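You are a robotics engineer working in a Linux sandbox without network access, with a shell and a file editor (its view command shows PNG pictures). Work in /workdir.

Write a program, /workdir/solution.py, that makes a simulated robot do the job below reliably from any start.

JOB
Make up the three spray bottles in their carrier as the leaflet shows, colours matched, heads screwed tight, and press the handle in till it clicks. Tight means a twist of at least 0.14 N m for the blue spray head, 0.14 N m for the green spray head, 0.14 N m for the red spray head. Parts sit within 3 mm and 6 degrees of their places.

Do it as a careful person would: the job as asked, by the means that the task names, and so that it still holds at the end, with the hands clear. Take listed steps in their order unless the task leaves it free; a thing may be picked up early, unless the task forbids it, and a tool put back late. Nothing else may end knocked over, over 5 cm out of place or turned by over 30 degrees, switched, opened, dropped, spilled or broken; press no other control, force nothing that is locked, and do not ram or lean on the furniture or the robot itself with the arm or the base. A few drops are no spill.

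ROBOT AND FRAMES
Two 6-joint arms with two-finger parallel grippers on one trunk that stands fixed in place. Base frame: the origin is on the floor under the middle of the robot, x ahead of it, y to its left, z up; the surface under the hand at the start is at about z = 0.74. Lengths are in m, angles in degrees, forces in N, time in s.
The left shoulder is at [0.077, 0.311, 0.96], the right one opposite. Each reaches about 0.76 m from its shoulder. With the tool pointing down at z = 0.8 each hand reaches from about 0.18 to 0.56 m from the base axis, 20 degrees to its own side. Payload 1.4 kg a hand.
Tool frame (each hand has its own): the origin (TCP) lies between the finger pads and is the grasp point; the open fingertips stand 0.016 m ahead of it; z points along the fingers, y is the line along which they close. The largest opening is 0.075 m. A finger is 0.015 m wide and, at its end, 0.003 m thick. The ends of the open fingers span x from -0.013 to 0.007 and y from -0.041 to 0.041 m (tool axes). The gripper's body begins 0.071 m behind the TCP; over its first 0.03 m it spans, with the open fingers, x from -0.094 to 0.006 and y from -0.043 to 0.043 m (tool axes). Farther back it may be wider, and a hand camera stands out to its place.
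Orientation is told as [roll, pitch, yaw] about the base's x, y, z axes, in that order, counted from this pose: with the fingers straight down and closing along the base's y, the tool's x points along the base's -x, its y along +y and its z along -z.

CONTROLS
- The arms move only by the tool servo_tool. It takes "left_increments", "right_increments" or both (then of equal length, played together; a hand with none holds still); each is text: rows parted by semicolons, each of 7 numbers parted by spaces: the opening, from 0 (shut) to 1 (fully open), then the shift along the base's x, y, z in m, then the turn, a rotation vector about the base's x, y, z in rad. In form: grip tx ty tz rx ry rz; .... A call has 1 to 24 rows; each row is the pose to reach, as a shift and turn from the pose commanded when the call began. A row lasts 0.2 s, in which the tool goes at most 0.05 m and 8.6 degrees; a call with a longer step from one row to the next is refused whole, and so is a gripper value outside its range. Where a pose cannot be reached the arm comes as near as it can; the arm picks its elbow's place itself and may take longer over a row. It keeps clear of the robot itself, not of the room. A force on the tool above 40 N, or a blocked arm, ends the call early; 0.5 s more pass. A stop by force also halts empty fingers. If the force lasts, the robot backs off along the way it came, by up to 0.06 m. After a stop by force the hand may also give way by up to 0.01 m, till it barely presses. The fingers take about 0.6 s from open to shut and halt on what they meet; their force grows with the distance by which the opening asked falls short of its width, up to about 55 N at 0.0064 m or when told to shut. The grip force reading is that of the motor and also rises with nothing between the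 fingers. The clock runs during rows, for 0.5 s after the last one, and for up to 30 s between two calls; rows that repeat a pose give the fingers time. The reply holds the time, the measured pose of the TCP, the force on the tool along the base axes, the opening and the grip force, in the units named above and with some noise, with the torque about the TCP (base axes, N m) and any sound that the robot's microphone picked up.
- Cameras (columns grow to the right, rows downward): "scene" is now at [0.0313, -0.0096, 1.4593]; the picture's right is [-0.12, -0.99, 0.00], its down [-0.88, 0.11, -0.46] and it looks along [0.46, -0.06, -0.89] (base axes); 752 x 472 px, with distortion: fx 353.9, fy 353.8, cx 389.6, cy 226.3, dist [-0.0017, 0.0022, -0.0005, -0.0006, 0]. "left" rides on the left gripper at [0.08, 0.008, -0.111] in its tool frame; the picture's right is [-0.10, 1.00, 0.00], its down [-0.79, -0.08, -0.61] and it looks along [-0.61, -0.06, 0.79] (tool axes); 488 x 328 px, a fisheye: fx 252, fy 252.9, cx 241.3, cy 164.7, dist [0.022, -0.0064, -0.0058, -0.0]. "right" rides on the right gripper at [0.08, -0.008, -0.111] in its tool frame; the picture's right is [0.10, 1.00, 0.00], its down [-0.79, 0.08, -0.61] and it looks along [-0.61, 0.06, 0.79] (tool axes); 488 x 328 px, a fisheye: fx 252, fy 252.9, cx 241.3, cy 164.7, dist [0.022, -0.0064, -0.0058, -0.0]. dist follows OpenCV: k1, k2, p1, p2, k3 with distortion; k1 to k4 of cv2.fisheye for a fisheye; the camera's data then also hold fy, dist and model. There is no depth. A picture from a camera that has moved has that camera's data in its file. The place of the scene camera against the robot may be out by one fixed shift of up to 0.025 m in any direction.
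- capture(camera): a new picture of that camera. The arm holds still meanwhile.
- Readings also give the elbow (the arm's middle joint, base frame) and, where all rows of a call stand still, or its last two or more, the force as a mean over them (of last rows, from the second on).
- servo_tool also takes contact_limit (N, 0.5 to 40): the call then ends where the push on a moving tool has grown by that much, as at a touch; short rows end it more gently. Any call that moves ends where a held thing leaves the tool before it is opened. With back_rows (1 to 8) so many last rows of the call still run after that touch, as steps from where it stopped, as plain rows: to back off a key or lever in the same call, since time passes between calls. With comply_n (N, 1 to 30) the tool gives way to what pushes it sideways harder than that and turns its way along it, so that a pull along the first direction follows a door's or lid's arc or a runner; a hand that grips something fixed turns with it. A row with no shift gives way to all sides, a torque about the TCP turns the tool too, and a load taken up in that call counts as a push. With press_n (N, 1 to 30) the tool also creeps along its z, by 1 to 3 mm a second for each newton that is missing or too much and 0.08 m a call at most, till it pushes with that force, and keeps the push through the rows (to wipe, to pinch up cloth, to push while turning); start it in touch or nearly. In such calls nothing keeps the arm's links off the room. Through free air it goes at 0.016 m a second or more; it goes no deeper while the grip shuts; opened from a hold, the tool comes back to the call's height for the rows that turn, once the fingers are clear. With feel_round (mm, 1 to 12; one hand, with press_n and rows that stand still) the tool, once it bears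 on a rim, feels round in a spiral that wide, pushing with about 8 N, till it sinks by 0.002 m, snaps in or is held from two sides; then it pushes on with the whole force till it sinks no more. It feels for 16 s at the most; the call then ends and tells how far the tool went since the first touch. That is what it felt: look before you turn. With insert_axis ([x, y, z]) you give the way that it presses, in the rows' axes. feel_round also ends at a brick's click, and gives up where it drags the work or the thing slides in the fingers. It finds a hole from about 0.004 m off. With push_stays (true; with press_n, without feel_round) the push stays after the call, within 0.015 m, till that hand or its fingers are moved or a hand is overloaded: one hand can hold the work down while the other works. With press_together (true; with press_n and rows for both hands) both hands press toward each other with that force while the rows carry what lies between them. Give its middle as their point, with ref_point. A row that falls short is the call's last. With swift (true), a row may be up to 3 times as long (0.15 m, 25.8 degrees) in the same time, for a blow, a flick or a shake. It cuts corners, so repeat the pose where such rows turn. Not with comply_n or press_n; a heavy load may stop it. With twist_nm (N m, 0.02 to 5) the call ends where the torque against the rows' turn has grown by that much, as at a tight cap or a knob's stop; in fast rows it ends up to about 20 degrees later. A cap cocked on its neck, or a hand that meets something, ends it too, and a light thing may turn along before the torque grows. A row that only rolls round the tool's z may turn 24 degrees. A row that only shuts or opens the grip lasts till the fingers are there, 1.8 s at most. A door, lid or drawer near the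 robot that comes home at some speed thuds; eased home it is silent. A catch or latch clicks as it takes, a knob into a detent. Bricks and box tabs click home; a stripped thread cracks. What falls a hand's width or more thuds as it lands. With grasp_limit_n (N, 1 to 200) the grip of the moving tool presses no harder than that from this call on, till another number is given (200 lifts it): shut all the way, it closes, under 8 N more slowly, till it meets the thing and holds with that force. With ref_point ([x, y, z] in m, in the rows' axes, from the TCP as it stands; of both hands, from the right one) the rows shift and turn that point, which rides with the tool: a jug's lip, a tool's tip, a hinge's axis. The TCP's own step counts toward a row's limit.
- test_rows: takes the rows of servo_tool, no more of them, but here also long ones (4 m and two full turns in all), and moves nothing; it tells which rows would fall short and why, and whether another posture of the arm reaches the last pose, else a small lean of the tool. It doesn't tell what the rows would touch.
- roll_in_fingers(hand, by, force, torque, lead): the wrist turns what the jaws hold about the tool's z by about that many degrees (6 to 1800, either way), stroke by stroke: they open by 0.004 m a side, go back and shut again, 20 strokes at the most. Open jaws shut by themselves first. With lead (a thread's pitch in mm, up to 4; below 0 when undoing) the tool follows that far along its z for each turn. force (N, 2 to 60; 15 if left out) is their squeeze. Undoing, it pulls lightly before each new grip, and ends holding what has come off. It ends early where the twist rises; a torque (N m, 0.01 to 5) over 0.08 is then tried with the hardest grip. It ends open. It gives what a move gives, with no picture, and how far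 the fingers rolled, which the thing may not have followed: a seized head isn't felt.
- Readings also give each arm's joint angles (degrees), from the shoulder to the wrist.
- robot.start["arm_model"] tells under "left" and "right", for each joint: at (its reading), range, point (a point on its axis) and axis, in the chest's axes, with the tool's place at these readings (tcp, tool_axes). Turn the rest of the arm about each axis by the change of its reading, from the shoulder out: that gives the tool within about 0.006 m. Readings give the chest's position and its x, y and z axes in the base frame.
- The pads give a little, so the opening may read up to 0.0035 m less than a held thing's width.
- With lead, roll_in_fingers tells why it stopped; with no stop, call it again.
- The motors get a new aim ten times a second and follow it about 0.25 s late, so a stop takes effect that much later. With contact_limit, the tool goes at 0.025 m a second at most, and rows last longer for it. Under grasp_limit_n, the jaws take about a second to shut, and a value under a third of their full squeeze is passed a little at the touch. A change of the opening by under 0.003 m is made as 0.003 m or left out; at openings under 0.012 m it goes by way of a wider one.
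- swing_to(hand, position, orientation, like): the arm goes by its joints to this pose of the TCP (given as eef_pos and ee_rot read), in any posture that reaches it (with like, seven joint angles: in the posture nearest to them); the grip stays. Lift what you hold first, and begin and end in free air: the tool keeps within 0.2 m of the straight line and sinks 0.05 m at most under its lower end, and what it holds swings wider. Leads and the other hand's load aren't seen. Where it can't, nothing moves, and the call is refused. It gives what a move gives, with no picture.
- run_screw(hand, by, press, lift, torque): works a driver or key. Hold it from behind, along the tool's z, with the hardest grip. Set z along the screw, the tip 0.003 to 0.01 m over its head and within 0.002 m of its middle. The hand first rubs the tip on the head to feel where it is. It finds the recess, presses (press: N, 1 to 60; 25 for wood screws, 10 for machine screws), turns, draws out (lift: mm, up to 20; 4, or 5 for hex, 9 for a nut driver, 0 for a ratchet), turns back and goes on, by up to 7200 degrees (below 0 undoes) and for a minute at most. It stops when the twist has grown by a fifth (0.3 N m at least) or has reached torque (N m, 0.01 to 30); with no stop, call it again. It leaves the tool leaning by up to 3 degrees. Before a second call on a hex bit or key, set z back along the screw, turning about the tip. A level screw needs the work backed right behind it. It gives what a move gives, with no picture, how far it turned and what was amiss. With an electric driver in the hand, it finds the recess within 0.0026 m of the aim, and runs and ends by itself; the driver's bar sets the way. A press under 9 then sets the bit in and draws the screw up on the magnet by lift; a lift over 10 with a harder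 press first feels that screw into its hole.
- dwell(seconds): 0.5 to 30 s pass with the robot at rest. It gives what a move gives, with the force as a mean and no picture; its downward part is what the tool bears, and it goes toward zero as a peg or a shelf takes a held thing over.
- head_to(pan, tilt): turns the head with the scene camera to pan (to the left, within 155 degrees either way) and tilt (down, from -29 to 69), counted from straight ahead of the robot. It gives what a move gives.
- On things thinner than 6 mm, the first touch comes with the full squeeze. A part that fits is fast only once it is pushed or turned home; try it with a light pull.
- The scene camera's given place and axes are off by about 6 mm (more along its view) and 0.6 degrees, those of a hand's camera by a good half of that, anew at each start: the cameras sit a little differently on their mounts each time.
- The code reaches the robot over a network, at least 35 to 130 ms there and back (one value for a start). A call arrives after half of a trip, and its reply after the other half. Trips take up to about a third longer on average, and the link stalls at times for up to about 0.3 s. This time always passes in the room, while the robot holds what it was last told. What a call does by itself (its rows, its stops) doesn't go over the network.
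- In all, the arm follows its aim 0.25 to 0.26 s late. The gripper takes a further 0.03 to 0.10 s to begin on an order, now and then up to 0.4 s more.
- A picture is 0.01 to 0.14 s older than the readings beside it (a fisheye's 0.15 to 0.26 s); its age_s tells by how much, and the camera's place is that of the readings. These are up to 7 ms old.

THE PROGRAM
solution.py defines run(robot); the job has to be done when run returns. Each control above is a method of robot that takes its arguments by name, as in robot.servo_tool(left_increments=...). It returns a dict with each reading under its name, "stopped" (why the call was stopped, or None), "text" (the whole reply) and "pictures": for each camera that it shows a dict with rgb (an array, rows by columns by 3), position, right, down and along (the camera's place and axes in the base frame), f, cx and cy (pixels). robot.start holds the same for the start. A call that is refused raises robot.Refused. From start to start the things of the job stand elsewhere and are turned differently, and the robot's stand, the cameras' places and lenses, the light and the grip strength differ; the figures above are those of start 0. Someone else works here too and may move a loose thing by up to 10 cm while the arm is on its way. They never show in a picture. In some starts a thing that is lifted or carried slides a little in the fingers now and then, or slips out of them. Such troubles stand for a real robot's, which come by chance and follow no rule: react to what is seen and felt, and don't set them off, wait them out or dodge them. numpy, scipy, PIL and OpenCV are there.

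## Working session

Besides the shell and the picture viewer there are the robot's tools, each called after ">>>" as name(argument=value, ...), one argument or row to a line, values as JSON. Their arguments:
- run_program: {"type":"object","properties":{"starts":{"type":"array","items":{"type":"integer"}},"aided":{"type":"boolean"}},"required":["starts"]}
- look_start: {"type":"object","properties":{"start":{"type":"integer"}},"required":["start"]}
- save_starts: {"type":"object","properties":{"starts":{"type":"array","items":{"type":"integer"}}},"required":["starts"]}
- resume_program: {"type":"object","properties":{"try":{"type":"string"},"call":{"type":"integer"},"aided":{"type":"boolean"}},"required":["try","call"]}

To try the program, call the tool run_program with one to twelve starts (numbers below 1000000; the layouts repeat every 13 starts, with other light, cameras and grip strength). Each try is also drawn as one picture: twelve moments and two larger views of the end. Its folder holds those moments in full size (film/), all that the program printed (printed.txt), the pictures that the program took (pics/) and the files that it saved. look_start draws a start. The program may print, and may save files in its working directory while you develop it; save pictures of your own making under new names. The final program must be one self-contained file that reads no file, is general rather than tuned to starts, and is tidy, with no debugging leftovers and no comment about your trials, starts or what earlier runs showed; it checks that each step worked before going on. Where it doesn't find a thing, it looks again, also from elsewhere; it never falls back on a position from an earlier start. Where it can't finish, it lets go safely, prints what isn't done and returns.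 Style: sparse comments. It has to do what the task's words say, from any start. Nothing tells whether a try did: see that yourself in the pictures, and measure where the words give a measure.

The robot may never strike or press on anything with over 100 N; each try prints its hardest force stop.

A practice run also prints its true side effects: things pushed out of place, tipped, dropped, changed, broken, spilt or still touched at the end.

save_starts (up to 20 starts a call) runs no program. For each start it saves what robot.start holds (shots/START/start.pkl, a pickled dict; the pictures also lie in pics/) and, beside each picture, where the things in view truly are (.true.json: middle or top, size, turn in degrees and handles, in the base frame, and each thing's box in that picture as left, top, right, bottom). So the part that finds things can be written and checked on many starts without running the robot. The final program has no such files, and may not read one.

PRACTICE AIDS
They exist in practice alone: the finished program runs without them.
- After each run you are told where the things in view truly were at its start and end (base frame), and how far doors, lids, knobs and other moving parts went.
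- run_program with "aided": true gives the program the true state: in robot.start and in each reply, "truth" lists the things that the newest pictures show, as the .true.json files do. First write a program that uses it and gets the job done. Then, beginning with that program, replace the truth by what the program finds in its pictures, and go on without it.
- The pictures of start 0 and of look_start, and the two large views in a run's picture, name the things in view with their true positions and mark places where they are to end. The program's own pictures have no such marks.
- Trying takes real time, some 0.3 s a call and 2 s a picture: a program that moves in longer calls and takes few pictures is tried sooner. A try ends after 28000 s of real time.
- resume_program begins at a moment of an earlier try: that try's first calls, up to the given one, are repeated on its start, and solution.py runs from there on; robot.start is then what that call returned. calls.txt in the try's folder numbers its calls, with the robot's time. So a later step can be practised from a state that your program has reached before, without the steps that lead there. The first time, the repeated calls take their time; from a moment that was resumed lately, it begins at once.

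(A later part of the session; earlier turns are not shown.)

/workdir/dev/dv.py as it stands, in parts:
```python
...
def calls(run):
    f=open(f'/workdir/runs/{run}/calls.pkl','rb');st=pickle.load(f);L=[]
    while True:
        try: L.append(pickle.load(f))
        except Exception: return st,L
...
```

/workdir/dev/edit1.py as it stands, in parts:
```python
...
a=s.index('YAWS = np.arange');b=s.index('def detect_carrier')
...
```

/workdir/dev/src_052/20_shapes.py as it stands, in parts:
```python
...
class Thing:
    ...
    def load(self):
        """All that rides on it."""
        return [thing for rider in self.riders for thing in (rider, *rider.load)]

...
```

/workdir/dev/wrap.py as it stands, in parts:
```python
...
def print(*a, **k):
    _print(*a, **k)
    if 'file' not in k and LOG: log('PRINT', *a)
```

```bash
cd /workdir; n=$(grep -n "could not be lifted" runs/053_start139/log.txt | head -1 | cut -d: -f1); sed -n "$((n-32)),$((n+135))p" runs/053_start139/log.txt | cut -c1-200
```

```text
 331  658.7   slide R miss [-0.9 -0.3 -2.8 -0.1  0.3 -0.1] F [-0.5 -0.4  0.2]  part [-1.6 -0.7 -2.8]
 332  659.9   slide R miss [ 0.4  0.6  2.7  0.1 -0.3 -0.1] F [-2.4 -1.3 -0.7]  part [1.1 0.9 2.7]
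 333  661.1   slide R miss [-0.4  0.1 -0.9 -0.1  0.1  0. ] F [2.1 1.3 0.5]  part [-0.6 -0.2 -0.9]
 334  662.3   slide R miss [-0.6 -0.  -0.1  0.   0.1  0. ] F [-1.2 -0.8 -0.6]  part [-0.7  0.  -0.1]
 335  664.1   slide R miss [0.7 0.1 1.  0.2 0.1 0.1] F [0.4 0.1 0.7] CL part [0.4 0.5 1. ]
 336  669.7   slide R miss [-0.5  0.3  0.6 -0.1 -0.  -0.1] F [0.3 0.1 0.8] CL part [-0.3  0.1  0.6]
 336  669.7  let_go R
 337  670.8   set_jaws (R,0.03) open 30.2
 338  673.1   withdraw R [  0.8  -0.9 -50.   -0.1   0.1  -0.2] F [ 1.8  1.2 -0.3]
 340  673.1   fit check_seated dip tube 2 0.53/61 [-0.9  1.1 -0.6  0.7  0.2  0. ] | blue bottle 0.41/151 [ 0.2 -0.8  1.3 -0.6 -0.6 -0. ]
 340  673.1   fit check_seated dip tube 2 0.48/62 [-0.8 -0.3 -1.1 -0.2  0.4  0. ] | blue bottle 0.39/148 [ 0.1 -0.8  1.5 -0.6 -0.8  0. ]
 340  673.1  check_seated True [-0.3  3.8 -1.8  1.6  0.2 -0. ]
 340  673.1  ===== advance dip tube 3 green bottle
 340  673.1  refresh
 343  682.0  locate dip tube 3
 345  687.0   look L [-7. 16.  2.]
 347  691.5   look L [ 4.  1. 16.]
 347  691.5    fit sight dip tube 3 0.66/122 [-0.3 -2.  -3.3 -0.7 -0.1  1.7]
 347  691.5    fit sight dip tube 3 0.66/122 [-0.3 -2.  -3.3 -0.7 -0.1  1.7]
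 347  691.5    fit sight dip tube 3 0.66/122 [-0.2 -2.1 -3.3 -0.7 -0.1  1.7]
 347  691.5   sight 0.66/122 at [407.4 257.3 819.5] lean 1
 347  691.5   fit locate label feeder 0.66/130 [ 0.8 -0.9 -0.2 -0.6 -0.2 -0.9]
 347  691.5  pick (1.26,L,495) w12 t50{}
 347  691.5  pick L dip tube 3 495 ()
 349  699.2    fit confirm dip tube 3 0.68/177 [0.4 0.9 0.2 0.1 0.2 0. ]
 350  702.4    slide L miss [ 0.1  0.6 -2.2 -0.1  0.6  0.2] F [-0.1  0.1 -0.3] CL
 351  703.5    slide L miss [ 1.  -0.2  2.  -0.  -0.5 -0. ] F [-0.1  0.4 -1. ] 
 352  704.7    slide L miss [-0.3 -0.   0.3  0.2  0.1 -0.2] F [ 0.5 -0.1  0.7] 
 353  707.9    set_jaws (L,0,20) open 11.2
 353  707.9   close_in (L,dip tube 3) w12 t50 open 11.2
 354  709.3    !! servo_tool {'stopped': 'stopped in row 5 (left hand): the held thing left the tool; the commanded pose is now the measured one', 'stopped in row 5 (left hand)': 'the held thing left 
 354  709.3   slide L miss [  0.1   0.6 -17.    0.   -0.1   0.1] F [ 0.  -0.4 -0.7]  part [  0.4   0.7 -17. ]
 354  709.3  PRINT Trying again: the dip tube 3 could not be lifted: stopped in row 5 (left hand): the held thing left the tool; the commanded pose is now the measured one.
 354  709.3  ===== recover
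 354  709.3  recover
 356  710.3   refresh
 358  713.6  ===== advance dip tube 3 green bottle
 358  713.6  refresh
 359  713.6  locate dip tube 3
 359  713.6   search dip tube 3 ()
 361  717.5    look L [-12.   6.  18.]
 362  719.2     !! servo_tool {'stopped': 'stopped in row 6 (left hand): the force on the tool passed its limit at 40 N (the readings are from after the stop); the commanded pose is now the measured o
 362  719.2  PRINT Trying again: the left arm stopped on its way: stopped in row 6 (left hand): the force on the tool passed its limit at 40 N (the readings are from after the stop); the commanded pos
 362  719.2  ===== recover
 362  719.2  recover
 363  720.3   !! dwell {'stops so far': '1, the hardest at 40 N'}
 364  720.3   refresh
 365  723.0    !! servo_tool {'stops so far': '1, the hardest at 40 N'}
 366  723.0  ===== advance dip tube 3 green bottle
 366  723.0  refresh
 367  723.0  locate dip tube 3
 367  723.0   search dip tube 3 ()
 368  727.4     !! servo_tool {'stops so far': '1, the hardest at 40 N'}
 369  727.4    look L [-12.  13.  14.]
 370  732.1     !! servo_tool {'stops so far': '1, the hardest at 40 N'}
 371  732.1    look L [-10. -14.  14.]
 371  732.1     fit sight dip tube 3 0.25/136 [ 13.5 -19.7  -8.    2.1  -8.3  -1.6]
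 371  732.1     fit sight dip tube 3 0.09/136 [-2.4  4.   0.9 -0.2  1.4 -0.4]
 371  732.1     fit sight dip tube 3 0.05/139 [-1.1  0.5  0.4 -1.   3.2 -0.5]
 371  732.1     fit sight dip tube 3 0.21/86 [  4.  -12.5  11.1  -1.6   3.   -0. ]
 371  732.1     fit sight dip tube 3 0.14/103 [ 0.  -8.6  4.8 -1.5  3.5  0.3]
 371  732.1     fit sight dip tube 3 0.11/121 [ 3.2 -5.4  1.9  1.8 -4.3  0.3]
 371  732.1    sight None
 372  737.1     !! servo_tool {'stops so far': '1, the hardest at 40 N'}
 373  737.1    look L [-17.   0.  15.]
 374  741.4     !! servo_tool {'stops so far': '1, the hardest at 40 N'}
 375  743.5     !! servo_tool {'stops so far': '1, the hardest at 40 N'}
 376  743.5    look L [ 4. 11. 18.]
 376  743.5     fit sight dip tube 3 0.08/47 [-19.1   0.9   2.8   0.2  -0.9  -0.1]
 376  743.5     fit sight dip tube 3 0.00/84 [-1.8  2.   0.1 -0.2 -0.1 -0. ]
 376  743.5     fit sight dip tube 3 -0.03/112 [-0.1 -5.7  0.8 -0.4  0.6  0.4]
 376  743.5     fit sight dip tube 3 0.07/26 [-5.4  8.1 10.  -0.7 -0.3  0.1]
 376  743.5     fit sight dip tube 3 0.03/72 [-1.5  0.1  0.   0.2  0.8  0. ]
 376  743.5     fit sight dip tube 3 0.04/49 [-6.  -0.8 -0.   0.  -0.5 -0. ]
 376  743.5    sight None
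 377  749.8     !! servo_tool {'stops so far': '1, the hardest at 40 N'}
 378  749.8    look L [ 3.  5. 21.]
 379  755.1     !! servo_tool {'stops so far': '1, the hardest at 40 N'}
 380  755.1    look L [ -5. -15.  15.]
 380  755.1     fit sight dip tube 3 0.13/52 [ 6.   4.9  5.4  3.9  0.6 -0.1]
 380  755.1     fit sight dip tube 3 0.18/65 [ 4.1  5.5  6.   4.5  1.3 -0.6]
 380  755.1     fit sight dip tube 3 0.18/84 [-0.4 10.6  4.1  7.3 -0.2 -2. ]
 380  755.1     fit sight dip tube 3 0.23/58 [ -0.5 -15.   -0.   -4.1  -1.3  -0.1]
 380  755.1     fit sight dip tube 3 0.03/34 [ 1.3  4.   0.  -0.4 -0.1 -0.1]
 380  755.1     fit sight dip tube 3 0.10/44 [ 0.6 -2.5 -0.  -0.7 -0.3 -0. ]
 380  755.1    sight None
 381  760.4     !! servo_tool {'stops so far': '1, the hardest at 40 N'}
 382  760.4    look L [-16.  -3.  15.]
 383  765.7     !! servo_tool {'stops so far': '1, the hardest at 40 N'}
 384  765.7    look L [-3. 12. 18.]
 384  765.7     fit sight dip tube 3 0.08/157 [ 12.1 -12.6   2.2  -1.6  -3.5  -0.1]
 384  765.7     fit sight dip tube 3 0.02/182 [ 4.2 -1.5  5.2  0.3  0.9 -1. ]
 384  765.7     fit sight dip tube 3 0.01/170 [  0.4 -13.3  -0.1  -5.3  -5.   -1.2]
 384  765.7     fit sight dip tube 3 0.17/127 [ -6.8 -20.6   2.1   2.6   3.7   0.6]
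 384  765.7     fit sight dip tube 3 0.12/150 [ -7.5 -15.1   3.2  -5.5   0.3  -3.4]
 384  765.7     fit sight dip tube 3 0.07/157 [5.2 7.2 2.6 0.4 0.4 0.5]
 384  765.7    sight None
 385  771.3     !! servo_tool {'stops so far': '1, the hardest at 40 N'}
 386  771.3    look L [ 0.  6. 21.]
 387  775.3     !! servo_tool {'stops so far': '1, the hardest at 40 N'}
 388  775.3    look L [-5. -8. 20.]
 388  775.3     fit sight dip tube 3 0.51/43 [ 4.  -3.8 -5.   1.4 -3.8 -0.4]
 388  775.3     fit sight dip tube 3 0.53/43 [ 2.4 -2.9 -4.8  2.2 -2.5 -0.2]
 388  775.3     fit sight dip tube 3 0.50/43 [ 4.1 -3.9 -5.2  1.4 -3.7 -0.4]
 388  775.3     fit sight dip tube 3 0.34/65 [-11.4  -0.6  -5.4   3.1  -1.4   0. ]
 388  775.3     fit sight dip tube 3 0.27/73 [-9.4  6.5  4.3  3.2 -2.1 -0. ]
 388  775.3     fit sight dip tube 3 0.29/72 [-10.9   6.1   4.7   2.6  -1.2  -0.7]
 388  775.3    sight None
 389  780.2     !! servo_tool {'stops so far': '1, the hardest at 40 N'}
 390  780.2    look L [-12.  -3.  18.]
 391  784.5     !! servo_tool {'stops so far': '1, the hardest at 40 N'}
 392  787.5     !! servo_tool {'stops so far': '1, the hardest at 40 N'}
 393  787.5    look L [10.  0. 20.]
 393  787.5     fit sight dip tube 3 0.00/0 [0. 0. 0. 0. 0. 0.]
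 393  787.5     fit sight dip tube 3 0.00/0 [0. 0. 0. 0. 0. 0.]
 393  787.5     fit sight dip tube 3 0.00/0 [0. 0. 0. 0. 0. 0.]
 393  787.5     fit sight dip tube 3 -0.00/12 [0. 0. 0. 0. 0. 0.]
 393  787.5     fit sight dip tube 3 -0.00/12 [0. 0. 0. 0. 0. 0.]
 393  787.5     fit sight dip tube 3 -0.00/12 [0. 0. 0. 0. 0. 0.]
 393  787.5    sight 0.63/111 at [ 387.7 -112.7  736.9] lean 94
 394  794.0   !! servo_tool {'stops so far': '1, the hardest at 40 N'}
 395  796.1   !! servo_tool {'stops so far': '1, the hardest at 40 N'}
 396  800.6    !! servo_tool {'stops so far': '1, the hardest at 40 N'}
 397  800.6   look R [ -5. -19.  10.]
 398  805.3    !! servo_tool {'stops so far': '1, the hardest at 40 N'}
 399  805.3   look R [-5.  6. 20.]
 399  805.3    fit sight dip tube 3 0.45/197 [ 2.9 -2.3 15.   2.6  3.6 -2.9]
 399  805.3    fit sight dip tube 3 0.57/157 [-2.3  1.   1.7  0.4 -0.7 -1.5]
 399  805.3    fit sight dip tube 3 0.56/155 [-5.   4.   1.5  0.7 -0.8 -2.1]
 399  805.3   sight 0.66/141 at [ 495.5 -219.3  744.1] lean 90
 399  805.3   fit locate green head 0.81/71 [-7.9  6.7  0.1 -1.6  1.1 -1.5]
 399  805.3  pick (5.54,R,753) w6 t105{}
 399  805.3  pick R dip tube 3 753 ()
 400  811.7    !! servo_tool {'stops so far': '1, the hardest at 40 N'}
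 401  811.7    fit confirm dip tube 3 0.54/193 [-3.4 -0.6  0.2 -0.   0.1 -0.8]
 402  813.0     !! servo_tool {'stops so far': '1, the hardest at 40 N'}
 402  813.0    slide R miss [-1.4  0.6  0.1  0.2  0.6 -0.4] F [-0.3  0.2 -0.8] 
 403  816.1     !! servo_tool {'stops so far': '1, the hardest at 40 N'}
 403  816.1    slide R miss [ 1.8  1.1  0.4  0.1 -0.1  0.5] F [-1.4 -0.1  0.2] CL
 404  817.3     !! servo_tool {'stops so far': '1, the hardest at 40 N'}
 404  817.3    slide R miss [ 0.8  0.2 -0.5 -0.  -0.1 -0.1] F [1.5 0.8 1.1] 
 405  819.8     !! servo_tool {'stops so far': '1, the hardest at 40 N'}
 405  819.8    set_jaws (R,0,20) open 0.0
 405  819.8    let_go R 0.024
 406  821.0      !! servo_tool {'stops so far': '1, the hardest at 40 N'}
 406  821.0     set_jaws (R,0.024) open 24.0
 407  823.8      !! servo_tool {'stops so far': '1, the hardest at 40 N'}
 407  823.8     withdraw R [ -9.6   0.5 -91.8   0.5   0.2   0.2] F [ 0.9  0.1 -0.7]
 407  823.8  PRINT Trying again: the right hand did not get hold of the dip tube 3.
 407  823.8  ===== recover
 407  823.8  recover
 408  824.9   !! dwell {'stops so far': '1, the hardest at 40 N'}
 409  824.9   refresh
 410  828.1    !! servo_tool {'stops so far': '1, the hardest at 40 N'}
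 411  828.1  ===== advance dip tube 3 green bottle
 411  828.1  refresh
 412  828.1  locate dip tube 3
 413  832.6    !! servo_tool {'stops so far': '1, the hardest at 40 N'}
 414  832.6   look R [-9.  3. 14.]
 415  837.0    !! servo_tool {'stops so far': '1, the hardest at 40 N'}
 416  839.3    !! servo_tool {'stops so far': '1, the hardest at 40 N'}
 417  839.3   look R [  1. -10.  14.]
 417  839.3    fit sight dip tube 3 0.24/172 [ 3.2 -3.7 -6.4  1.1  1.   9.2]
 417  839.3    fit sight dip tube 3 0.48/189 [ 1.  -6.2  1.9  3.9  5.5  2.2]
 417  839.3    fit sight dip tube 3 0.46/192 [-0.3 -5.   1.9  3.1  5.8  2.1]
 417  839.3   sight None
 417  839.3  PRINT Trying again: the dip tube 3 is not where it was.
 417  839.3  ===== recover
```

View /workdir/runs/053_start139/film.png

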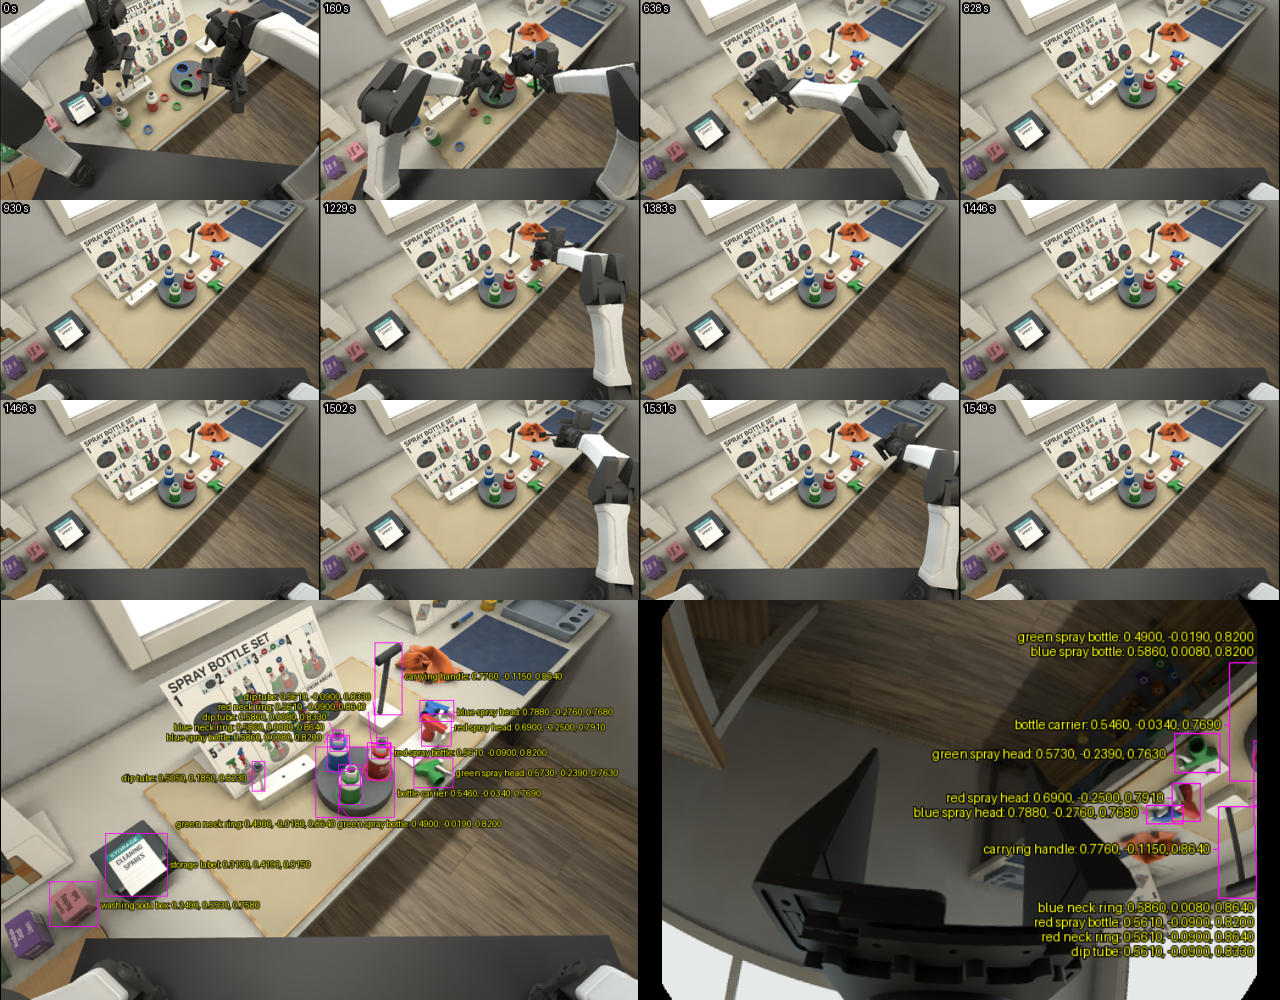

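```bash
cd /workdir/dev; cat w1.py; cat fv.py | head -40; python - <<'E'
import pickle,cv2,numpy as np
f=open('/workdir/runs/053_start139/calls.pkl','rb'); pickle.load(f); ims=[]; n=0
while n<372:
    name,k,r=pickle.load(f); n+=1
    if 352<=n<=371:
        print(n,name,r.get('left_eef_pos'),r.get('left_ee_rot'),r.get('left_force'),r.get('left_opening'))
        for c,p in r['pictures'].items():
            if name=='capture' or n in(354,362):
                im=cv2.imdecode(p['rgb'],1)[...,::-1]; im=cv2.resize(im,(564,354)).copy(); cv2.putText(im,'%d %s'%(n,c),(4,20),0,.7,(0,255,255),2); ims.append(im)
while len(ims)%3: ims.append(ims[0]*0)
cv2.imwrite('/workdir/v/a.png',np.vstack([np.hstack(ims[i:i+3]) for i in range(0,len(ims),3)]))
E
grep -n "FIXTURES\b" -A22 src/20_shapes.py | head -80
```

```text
from st import *
def cks(run):
    f=open(f'/workdir/runs/{run}/ck.pkl','rb');C=[]
    while True:
        try: C.append(pickle.load(f))
        except Exception: return C
st0=pickle.load(open('/workdir/shots/0/start.pkl','rb'))
def job(run,n): 
    j=restore([c for c in cks(run) if c['n']<=n][-1],st0);return j,{t.name:t for t in j.things}
if __name__=='__main__':
  np.set_printoptions(precision=3,suppress=True,linewidth=200)
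  for run,n in (('042_start48',712),('042_start48',750),('036_start9',762)):
    j,by=job(run,n);a=j.arms[1];t=by['blue head'];base=a.base+a.errors[6:9]
    print(run,n,'err',a.errors[:9],'centre',t.centre,'r',norm((t.centre-base)[:2]))
    for nm,p in dict(collar=(0,0,8),tail=(-28,0,58),nozzle=(50,0,56),trig=(41,0,4),waist=(0,0,35)).items():
        w=apply(t.pose,np.array(p)*MM)[0];print('  ',nm,w,'r %.3f'%norm((w-base)[:2]))
  floors=split_floors(j.known())[0]
  for z in (.753,.76,.77,.78,.79):
    best=[]
    for r in np.arange(.68,.78,.002):
        yaw,tilt,roll=grid((-20,-10,0,10,20),range(30,91,3),range(-120,121,10))
        p=base*[1,1,0]+[r*math.cos(.05),r*math.sin(.05),z]
        T=shift(*p)@rz(3+yaw)@ry(-tilt)@DOWN@rz(roll)@shift(z=-.016)
        q=a.solve(T);ok=np.flatnonzero(a.freedom(q)>2.5)
        if len(ok): ok=ok[clearance(a.balls(q[ok],0),floors)>.001]
        if len(ok): best=(r,yaw[ok[0]],tilt[ok[0]],roll[ok[0]],q[ok[0]].round())
    print(z,best)
from dv import *
import sol
class Run:
    def __init__(s,run):
        s.st,s.L=calls(run);f=open(f'/workdir/runs/{run}/fits.pkl','rb');s.F=[]
        while True:
            try: s.F.append(pickle.load(f))
            except Exception: break
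        try: s.base=pickle.load(open(f'/workdir/runs/{run}/ck.pkl','rb'))['n'] if s.st.get('t',1)!=0 else 0
        except Exception: s.base=0
    def picture(s,n):
        name,k,r=s.L[n-1-s.base];return pic(r['pictures'][k['camera']])
    def truth(s,n): return {t['name'].replace('spray ','').replace('neck ','').replace('bottle carrier','carrier').replace('carrying ',''):t for t in s.L[n-1-s.base][2].get('truth') or []}
    def load(s,f):
        class R: start=pickle.load(open('/workdir/shots/0/start.pkl','rb'))
        global J
        if 'J' not in globals(): J=Job(R)
        by={t.name:t for t in J.things};by['bench']=Thing('bench','fixture',BENCH)
        for t in J.things: t.pose=f['things'].get(t.name)
        for c,t in J.bottles.items(): t.shape=BS[c,t.name in f['tubed']]
        views=[View(s.picture(n),p,no,b) for n,p,no,b in f['views']]
        G=[]
        for n,start,pose,sigma,anchor,score in f['guesses']:
            g=Guess(by[n],start,sigma,anchor);g.pose=pose;g.score=score;G.append(g)
        return G,views,J.known()
    def refit(s,f):
        G,V,T=s.load(f)
        for g in G: g.pose=g.start
        return fit(G,V,T,*f['args'][0],**f['args'][1]),V,T
def overlay(G,V,T,zoom=3,crop=480):
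    others=[(t.shape,t.pose) for t in T if all(t is not g.thing for g in G)];out=[]
    for v in V:
        im=draw(v,[(g.thing.shape,g.pose) for g in G],others,zoom);c=v.pixels(apply(G[0].pose,G[0].thing.shape.centre))[0]*zoom
        c=np.clip(c,crop/2,np.array(im.shape[1::-1])-crop/2)
        out.append(cv2.getRectSubPix(im,(crop,crop),tuple(map(float,c))))
    return out
BS={(c,k):bottle_shape(c,k) for c in COLOURS for k in (False,True)}
if __name__=='__main__':
    R=Run(sys.argv[1]);ims=[];lab=[];zoom=float(os.environ.get('Z',2)) if (os:=__import__('os')) else 2
    for a in sys.argv[2:]:
352 servo_tool [0.4014, 0.2666, 0.8949] [-0.1, -49.5, -41.2] [-0.2, -0.6, 1.0] 0.0311
353 servo_tool [0.4021, 0.2676, 0.8937] [-0.1, -49.5, -41.0] [0.8, -1.3, -1.0] 0.0112
354 servo_tool [0.4021, 0.2682, 0.937] [0.1, -49.6, -41.1] [0.0, -0.4, -0.7] 0.0006
355 dwell [0.4021, 0.2679, 0.9368] [0.0, -49.6, -41.1] [0.4, 0.4, -0.8] 0.0006
356 capture None None None None
357 servo_tool [0.1992, 0.4845, 1.0404] [7.6, -22.1, 27.4] [0.8, 0.3, -1.1] 0.0006
358 capture None None None None
359 capture None None None None
360 servo_tool [0.3896, 0.301, 0.8732] [-31.1, 0.7, 22.4] [-0.2, 1.7, 2.9] 0.075
361 capture None None None None
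362 servo_tool [0.3737, 0.2581, 0.8865] [-14.6, 10.4, 33.6] [0.3, 1.5, 5.3] 0.075
363 dwell [0.3739, 0.2586, 0.8862] [-14.6, 10.3, 33.7] [-1.2, 1.6, 3.1] 0.075
364 capture None None None None
365 servo_tool [0.201, 0.4854, 1.0354] [8.0, -22.9, 27.1] [1.3, -0.8, 1.0] 0.075
366 capture None None None None
367 capture None None None None
368 servo_tool [0.3659, 0.2931, 0.8642] [-1.2, -30.4, -47.4] [-0.2, -0.8, 1.3] 0.075
369 capture None None None None
370 servo_tool [0.384, 0.2198, 0.8647] [0.9, -28.8, 51.6] [-0.9, 0.2, 0.1] 0.075
371 capture None None None None
122:FIXTURES = {
123-    'board': [(BEIGE, box((-260, 260), (-390, 390), (-9, 0)))],
124-    'tube stand': [(WHITE, box((-25, 25), (165, 340), (0, 45)))],
125-    'handle stand': [(WHITE, box((-49, 41), (-265, -175), (0, 30)))],
126-    'rack': [(WHITE, box((-185, -115), (-365, -145), (0, 8)))]
127-    + [(WHITE, lathe((10.5, 8), (10.5, 20), at=(-150, y), sides=12)) for y in (-330, -255, -180)],
128-    'leaflet': [(UNKNOWN, slab((68, 0, 420), (165, 266, 420), (175, 266, 420), (200, 0, 420)) + [0, 30, 0])]}
129-FEEDER = Shape((DARK, box((-39, 69), (-60, 60), (-9, 66))), (WHITE, box((-66, 25), (-38, 38), (66, 67))), step=6)
130:BENCH = Shape(*(piece for pieces in FIXTURES.values() for piece in pieces), step=6)
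131-SURROUNDINGS = {
132-    'table': box((-1000, 1000), (-1500, 1500), (-200, -9)),
133-    'wall': box((350, 900), (-1500, 1500), (-9, 900)),
134-    'cloth': lathe((80, -9), (80, -3), (50, 30), at=(30, -520), sides=8),
135-    'left clutter': box((-250, 200), (620, 1500), (-9, 60)),
136-    'right clutter': box((-250, 200), (-1500, -620), (-9, 60)),
137-    'left leaflet': slab((60, 0, 800), (160, 300, 800), (300, 300, 800), (300, 0, 800)) + [0, 1080, 0],
138-    'right leaflet': slab((60, 0, 800), (160, 300, 800), (300, 300, 800), (300, 0, 800)) - [0, 1080, 0]}
139-FLOORS = ('board', 'table')
140-TUBE_PLACES = [shift(0, y, .005) for y in (.19, .25, .31)]
141-HANDLE_PLACE = shift(-.005, -.22, .005) @ rz(90)
142-FEEDER_PLACE = shift(.04, .5)
143-TRUNK = Shape((UNKNOWN, lathe((50, 700), (50, 1380), sides=8)),
144-              (UNKNOWN, box((-200, 175), (-400, 400), (700, 903))), step=500)
145-
146-
147-class Thing:
148-    def __init__(self, name, kind, shape, colour=None, pose=None):
149-        self.name, self.kind, self.shape, self.colour, self.pose = name, kind, shape, colour, pose
150-        self.seat, self.riders = None, []
151-        self.rested, self.lost = [], []  # the poses from which it was taken, and those at which it was lost
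152-        self.refuted = np.zeros((0, 3))  # places at which a close look did not bear it out
```

View /workdir/v/a.png

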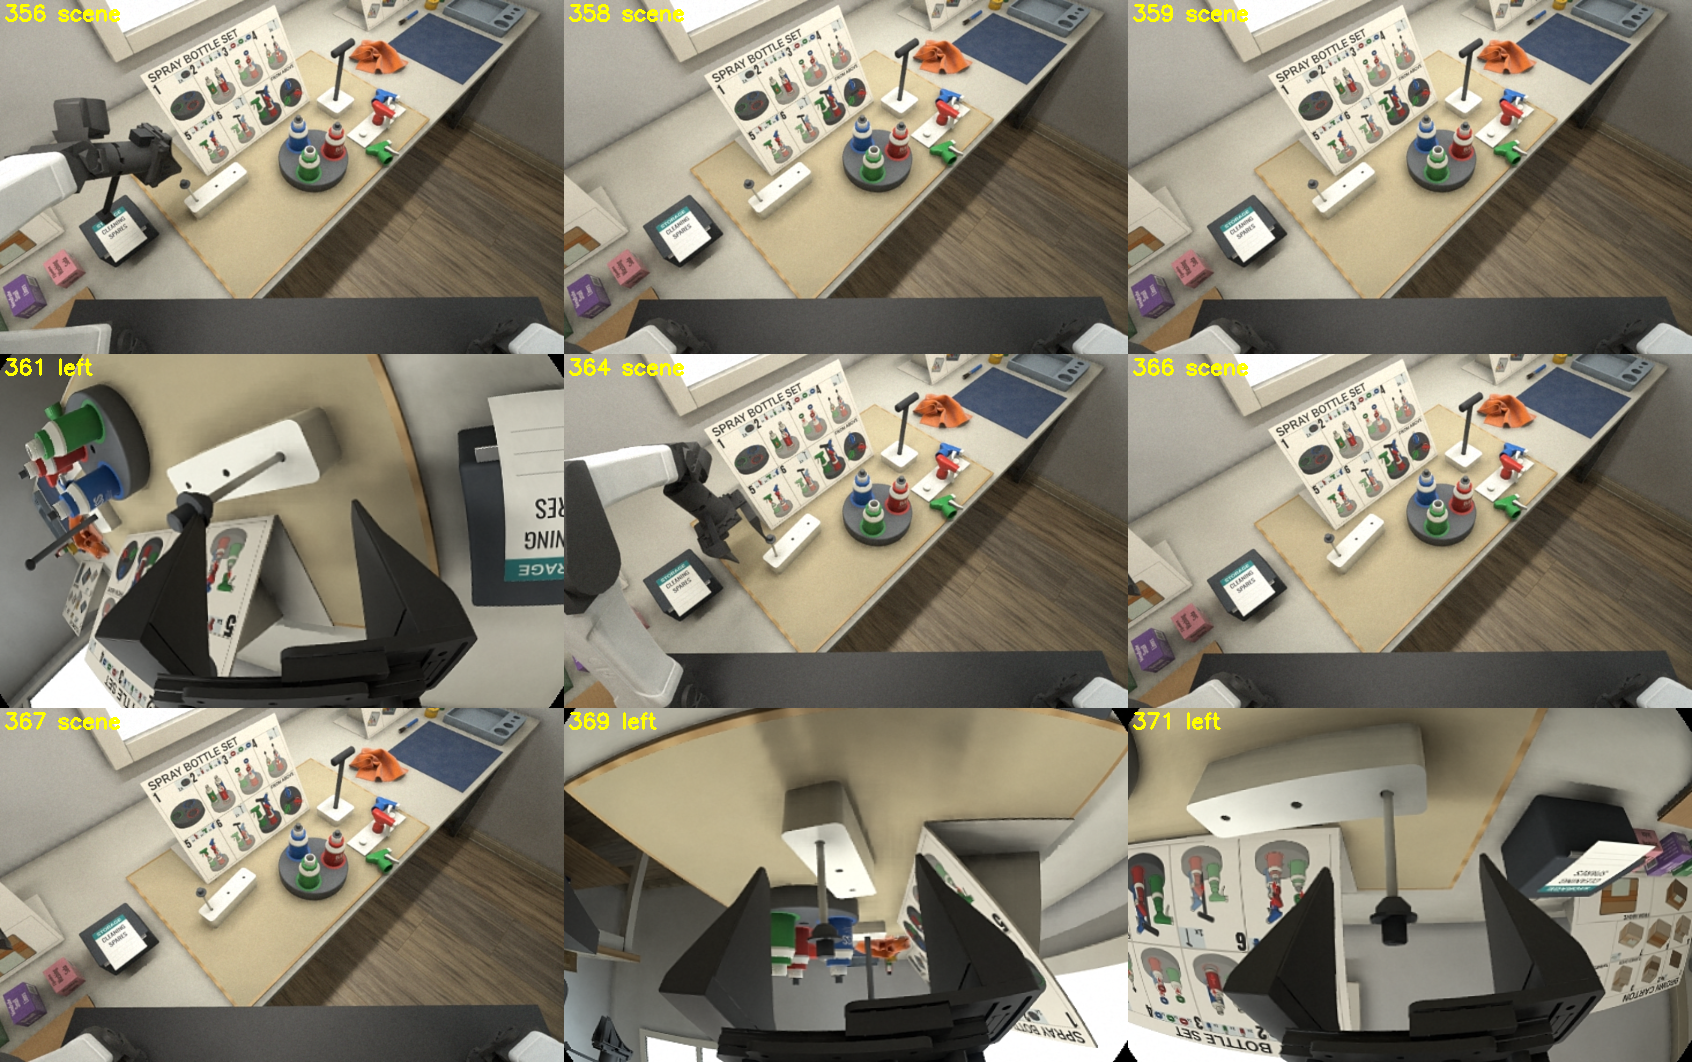

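```bash
cd /workdir/dev; grep -n "unseen\|\.lose()\|\.rested\|\.lost\b\|self.stands" src/*.py; sed -n 46,242p src/60_cell.py
```

```text
src/20_shapes.py:151:        self.rested, self.lost = [], []  # the poses from which it was taken, and those at which it was lost
src/20_shapes.py:167:            self.riders[0].lose()
src/20_shapes.py:170:        self.lost.append(self.pose)
src/60_cell.py:24:        self.unseen = []  # room to keep out of while a part is sought
src/60_cell.py:130:        gap = clearance(balls, self.known(arm.held) + self.unseen, cap)
src/70_survey.py:29:        self.stands = [fixture for fixture in self.fixtures if fixture.name.endswith('stand')]
src/70_survey.py:126:                thing.lose()
src/70_survey.py:133:        solid = [t for t in self.resting(guess.thing, self.carrier, *self.carrier.load, *self.stands)
src/70_survey.py:228:        last = apply(thing.lost[0], thing.shape.centre)[0] if thing.lost else self.carrier.centre
src/70_survey.py:236:        if not thing.rested:
src/70_survey.py:238:            self.unseen = [Thing('unseen', 'fixture', layer, pose=self.bench)]
src/70_survey.py:253:                self.search(thing, [*hints, *thing.rested[-1:], *thing.lost[:1]])
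src/70_survey.py:255:                self.unseen = []
src/70_survey.py:260:            thing.lose()
src/70_survey.py:263:        thing.lost, thing.refuted = [], thing.refuted[:0]
src/80_handling.py:118:        thing.rested.append(thing.pose)
src/90_job.py:73:            fallen_in = [turned_like(place, pose) for pose in thing.lost[:1] if norm((pose - place)[:2, 3]) < .02]
src/90_job.py:222:            thing.lose()
src/90_job.py:317:                arm.held.lose()
src/90_job.py:357:        tube = min(self.tubes, key=lambda tube: (tube.seat is not bottle, tube.seat is not None, len(tube.lost)))
        return self.known(*skipped, *(arm.held for arm in self.arms))

    def around(self, thing):
        """What rests round a part. If the part seems sunk in the floor, the floor is taken to lie that much lower."""
        floors, others = split_floors(self.resting(thing))
        sunk = shift(z=np.clip(clearance(moved(thing.pose, skin_balls(thing)), floors) + MM, -.005, 0))
        return [Thing(floor.name, floor.kind, floor.shape, pose=sunk @ floor.pose) for floor in floors] + others

    def call(self, name, **options):
        try:
            reply = getattr(self.robot, name)(**options)
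        except self.robot.Refused as refusal:
            raise Trouble(f'{name} was refused: {refusal}')
        self.heard += str(reply.get('heard', ''))
        for arm in self.arms if 't' in reply else ():
            arm.update(reply)
            if arm.held:
                arm.held.pose = arm.pose @ arm.hold
        return reply

    def send(self, arm, aims, **options):
        """Plays joint aims (as readings), one a row. Returns why the arm stopped short, if it did."""
        aims = [arm.solve(arm.command, arm.base), *aims]
        if not np.isfinite(aims).all():
            raise Trouble(f'the {arm.side} hand cannot reach that far')
        sizes = row_sizes(arm.links(np.array(aims), arm.base)[5])
        aims = np.vstack([np.linspace(a, b, 2 + int(size * 1.03))[1:] for a, b, size in zip(aims, aims[1:], sizes)])
        poses = arm.links(aims, arm.base)[5]
        while len(poses):
            count = 24 if len(poses) <= 24 and row_sizes(poses).sum() < 19 else min(18, len(poses) - 6)
            part, poses = poses[:count], poses[count:]
            turns = Rotation.from_matrix(part[:, :3, :3] @ arm.command[:3, :3].T).as_rotvec()
            grips = np.full(len(part), min(1, arm.jaws / FULL_OPENING))
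            rows = np.c_[grips, part[:, :3, 3] - arm.command[:3, 3], turns]
            text = '; '.join(' '.join(f'{value:.5f}' for value in row) for row in rows)
            reply = self.call('servo_tool', **{arm.side + '_increments': text}, **options)
            arm.command = part[-1]
            stop = reply['stopped'] or next((key for key in reply if 'out of reach' in key), None)
            if stop:
                arm.command = read_pose(reply, arm.side)
                return stop
        return None

    def follow(self, arm, path, pace=1.0, rest=2, push=None, **options):
        """Runs along a path of joint values, leading each joint by its friction and by the give under a push.

        push is a downward force (N) and the point of the tool that bears it."""
        legs = [np.linspace(a, b, 2 + int(travel(a, b) / 2))[:-1] for a, b in zip(path, path[1:])]
        path = np.vstack([*legs, path[-1]])
        effort = np.maximum(row_sizes(arm.tool(path)) / .87, abs(np.diff(path, axis=0)).max(1) / 12)
        effort = np.r_[0, np.cumsum(effort + 1e-9)] / pace
        speeds = np.ones(1)
        while speeds.sum() < effort[-1]:
            rank = np.arange(len(speeds) + 1)
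            speeds = np.minimum(1, np.minimum(.5 * (rank + 1), .3 * (len(rank) - rank)))
        marks = np.cumsum(speeds) / speeds.sum() * effort[-1]
        steps = np.array([np.interp(marks, effort, column) for column in path.T]).T
        aims, last = [], path[0]
        for q in steps:
            moving = abs(q - last) > .04
            way = np.where(moving, np.sign(q - last), arm.way)
            arm.lag, arm.way, last = arm.lag + LEAD * (way - arm.way), way, np.where(moving, q, last)
            give = arm.levers(q, push[1])[:, 2] * push[0] * (1 / STIFFNESS + SAG) if push else 0
            aims.append(arm.readings_for(q) + arm.lag - give)
        stop = self.send(arm, aims + aims[-1:] * rest, **options)
        if stop:
            arm.lag, arm.way = np.zeros(6), np.zeros(6)
            if push:
                strain = arm.levers(arm.q, np.zeros(3)) @ np.r_[arm.force, arm.torque] / STIFFNESS * STRAIN_LEFT
                arm.command = arm.links(arm.readings - strain, arm.base)[5]
            return stop
        for q in path:
            arm.play = np.where(abs(q - path[-1]) > .5, np.sign(q - path[-1]) * PLAY, arm.play)
        if 'contact_limit' in options:
            arm.lag = np.clip(aims[-1] - arm.readings - arm.play, -1.2, 1.2)
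        elif rest and not push:
            arm.anchor()
        return None

    def gap_at(self, arm, q, opening, cap=.03):
        other = self.other(arm)
        balls, others = arm.balls(q, opening), other.balls(other.q, other.opening)
        if arm.held:
            balls = np.concatenate([balls, moved(arm.tool(q) @ arm.hold, skin_balls(arm.held))], -2)
        gap = clearance(balls, self.known(arm.held) + self.unseen, cap)
        near = (cdist(balls[:, ::5, :3].reshape(-1, 3), others[::4, :3]).reshape(len(q), -1) < .16).any(1)
        gap[near] = np.minimum(gap[near], separation(padded(balls[near]), padded(others)))
        return np.min([gap, *((travel(q, bad) - 4) * MM for bad in arm.refused[-3:])], 0)

    def route(self, arm, goal, width, margins=(.018, .007)):
        """A free way to these joint values; where it can, it keeps a held part low and over the board."""
        def gap_at(q):
            gap = self.gap_at(arm, q, width, margin + .002)
            if penned:
                poses = inv(self.bench) @ arm.tool(np.vstack([arm.q, goal, q])) @ arm.hold
                places = apply(poses, arm.held.shape.centre[None])[:, 0]
                low, high = np.minimum(PEN[0], places[:2].min(0) - .015), np.maximum(PEN[1], places[:2].max(0) + .03)
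                gap[((places < low) | (places > high))[2:].any(1)] = -1
            return gap

        attempts = [(margins[0], True)] * bool(arm.held) + [(margin, False) for margin in (*margins, margins[-1])]
        for margin, penned in attempts:
            path = find_route(arm, goal, gap_at, margin)
            if path is not None:
                return path
        return None

    def run_route(self, arm, path, opening, rest):
        if not arm.held:
            arm.jaws = opening
        arm.anchor()
        stop = self.follow(arm, path, .8 if arm.held else 1, rest)
        if stop:
            dense = np.vstack([np.linspace(a, b, 2 + int(travel(a, b))) for a, b in zip(path, path[1:])])
            arm.refused.append(dense[min(np.argmin(travel(dense, arm.q)) + 10, len(dense) - 1)])
            raise (OutOfBounds if 'out of reach' in stop else Trouble)(f'the {arm.side} arm stopped on its way: {stop}')

    def go(self, arm, goal, opening=FULL_OPENING, rest=4, **options):
        """Moves through free air to these joint values."""
        path = self.route(arm, goal, arm.opening if arm.held else max(opening, arm.opening), **options)
        if path is None:
            raise Trouble(f'the {arm.side} arm has no free way')
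        self.run_route(arm, path, opening, rest)

    def slide(self, arm, goal, pace=.3, **options):
        """Moves the tool in a straight line. Returns why it stopped short, if it did."""
        start = arm.pose
        change = twist_of(inv(start) @ goal)
        count = 2 + int(norm(change[:3]) / .01 + norm(change[3:]) / .06)
        path = arm.solve(np.array([start @ pose_of(change * part) for part in np.linspace(0, 1, count)]))
        if (arm.freedom(path[1:]) < min(-1.5, arm.freedom(path[0]))).any() or abs(np.diff(path, axis=0)).max() > 30:
            raise Trouble(f'the {arm.side} hand cannot reach that far')
        return self.follow(arm, path, pace, **options)

    def settle(self, arm, goal, point=None, tolerance=.0005):
        """Brings the tool to a pose, and with care a point (base frame) that is to ride with it."""
        point = goal[:3, 3] if point is None else point
        local = apply(inv(goal), point)
        for attempt in range(5):
            miss = point - apply(arm.pose, local)[0]
            if attempt > 1 and norm(miss) > .007:
                raise Trouble(f'the {arm.side} arm is held up')
            turned = norm(twist_of(inv(arm.pose) @ goal)[3:]) / DEG
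            if norm(miss * [1, 1, .4]) < tolerance and turned < .9:
                break
            stop = self.slide(arm, goal if turned > .7 else shift(*miss) @ arm.pose)
            if stop:
                raise Trouble(f'the {arm.side} hand met something: {stop}')

    def tow(self, arm, pull):
        """Pulls a load along in short steps, each making up for the give of the joints, and then relaxes."""
        path = arm.solve(shift(*np.outer(pull, np.linspace(0, 1, 2 + int(norm(pull) / .012)))) @ arm.pose)
        for step in zip(path, path[1:]):
            if self.follow(arm, np.array(step), .3, rest=0) or norm(arm.force) > 14:
                break
            arm.lag += .7 * (step[1] - arm.q)
        arm.lag, arm.way = np.zeros(6), np.zeros(6)
        self.follow(arm, np.array([arm.q] * 2))

    def withdraw(self, arm, tool):
        """Draws the hand back from a pose, along the straight way that leaves it most room."""
        ways = grid((.05, .035, .02, 0), (0, .02, .045), (0, -.03, .03), (0, -15, 15))
        back, up, aside, pitch = ways[:, :, None] * np.linspace(.15, 1, 9)
        paths = arm.solve(shift(z=up) @ tool @ shift(aside, 0, -back) @ ry(pitch))
        good = (arm.freedom(paths) > min(1, arm.freedom(arm.q))).all(1) & (abs(paths - arm.q) < 45).all((1, 2))
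        if good.any():
            gaps = self.gap_at(arm, paths[good].reshape(-1, 6), arm.opening, .02).reshape(-1, 9)
            detour = norm((ways.T - [.05, 0, 0, 0]) * [1, 1, 1, .002])[good]
            best = np.argmax(np.minimum(gaps.min(1), .005) * 4 + gaps.mean(1) + gaps[:, -1] - .06 * detour)
            arm.anchor()
            self.follow(arm, np.vstack([arm.q, paths[good][best]]), .4, 3)

    def set_jaws(self, arm, opening, force=None):
        arm.jaws = opening
        options = {} if force is None else {'grasp_limit_n': force}
        self.send(arm, [arm.solve(arm.command, arm.base)] * (4 if force else 2), **options)

    def park(self, *arms):
        """Takes arms out of the way; one that holds a part waits over its own end of the board if it can."""
        for arm in arms:
            goal = PARK
            if arm.held:
                depth, across, tilt = grid((-.15, -.08), np.array([.2, .26, .32]) * np.sign(arm.base[1]), (0, 30))
                places = apply(self.bench, np.c_[depth, across, depth * 0 + .24])
                q = arm.solve(shift(*places.T) @ rz(bearing(places - arm.base)) @ ry(-tilt) @ DOWN)
                q = q[arm.freedom(q) > 8]
                goal = [PARK, *q[self.gap_at(arm, q, arm.opening) > .025]][-1] if len(q) else PARK
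            if travel(arm.q, goal) > 8:
                self.go(arm, goal, arm.jaws, rest=0)

    def snap(self, arm=None):
        """A view from a hand's camera, or from the scene camera."""
        name = arm.side if arm else 'scene'
        picture = self.call('capture', camera=name)['pictures'][name]
        balls = np.vstack([each.balls(each.q, each.opening) for each in self.arms])
        if arm:
            return View(picture, arm.pose @ arm.mount, HAND_VIEW_NOISE, balls)
```

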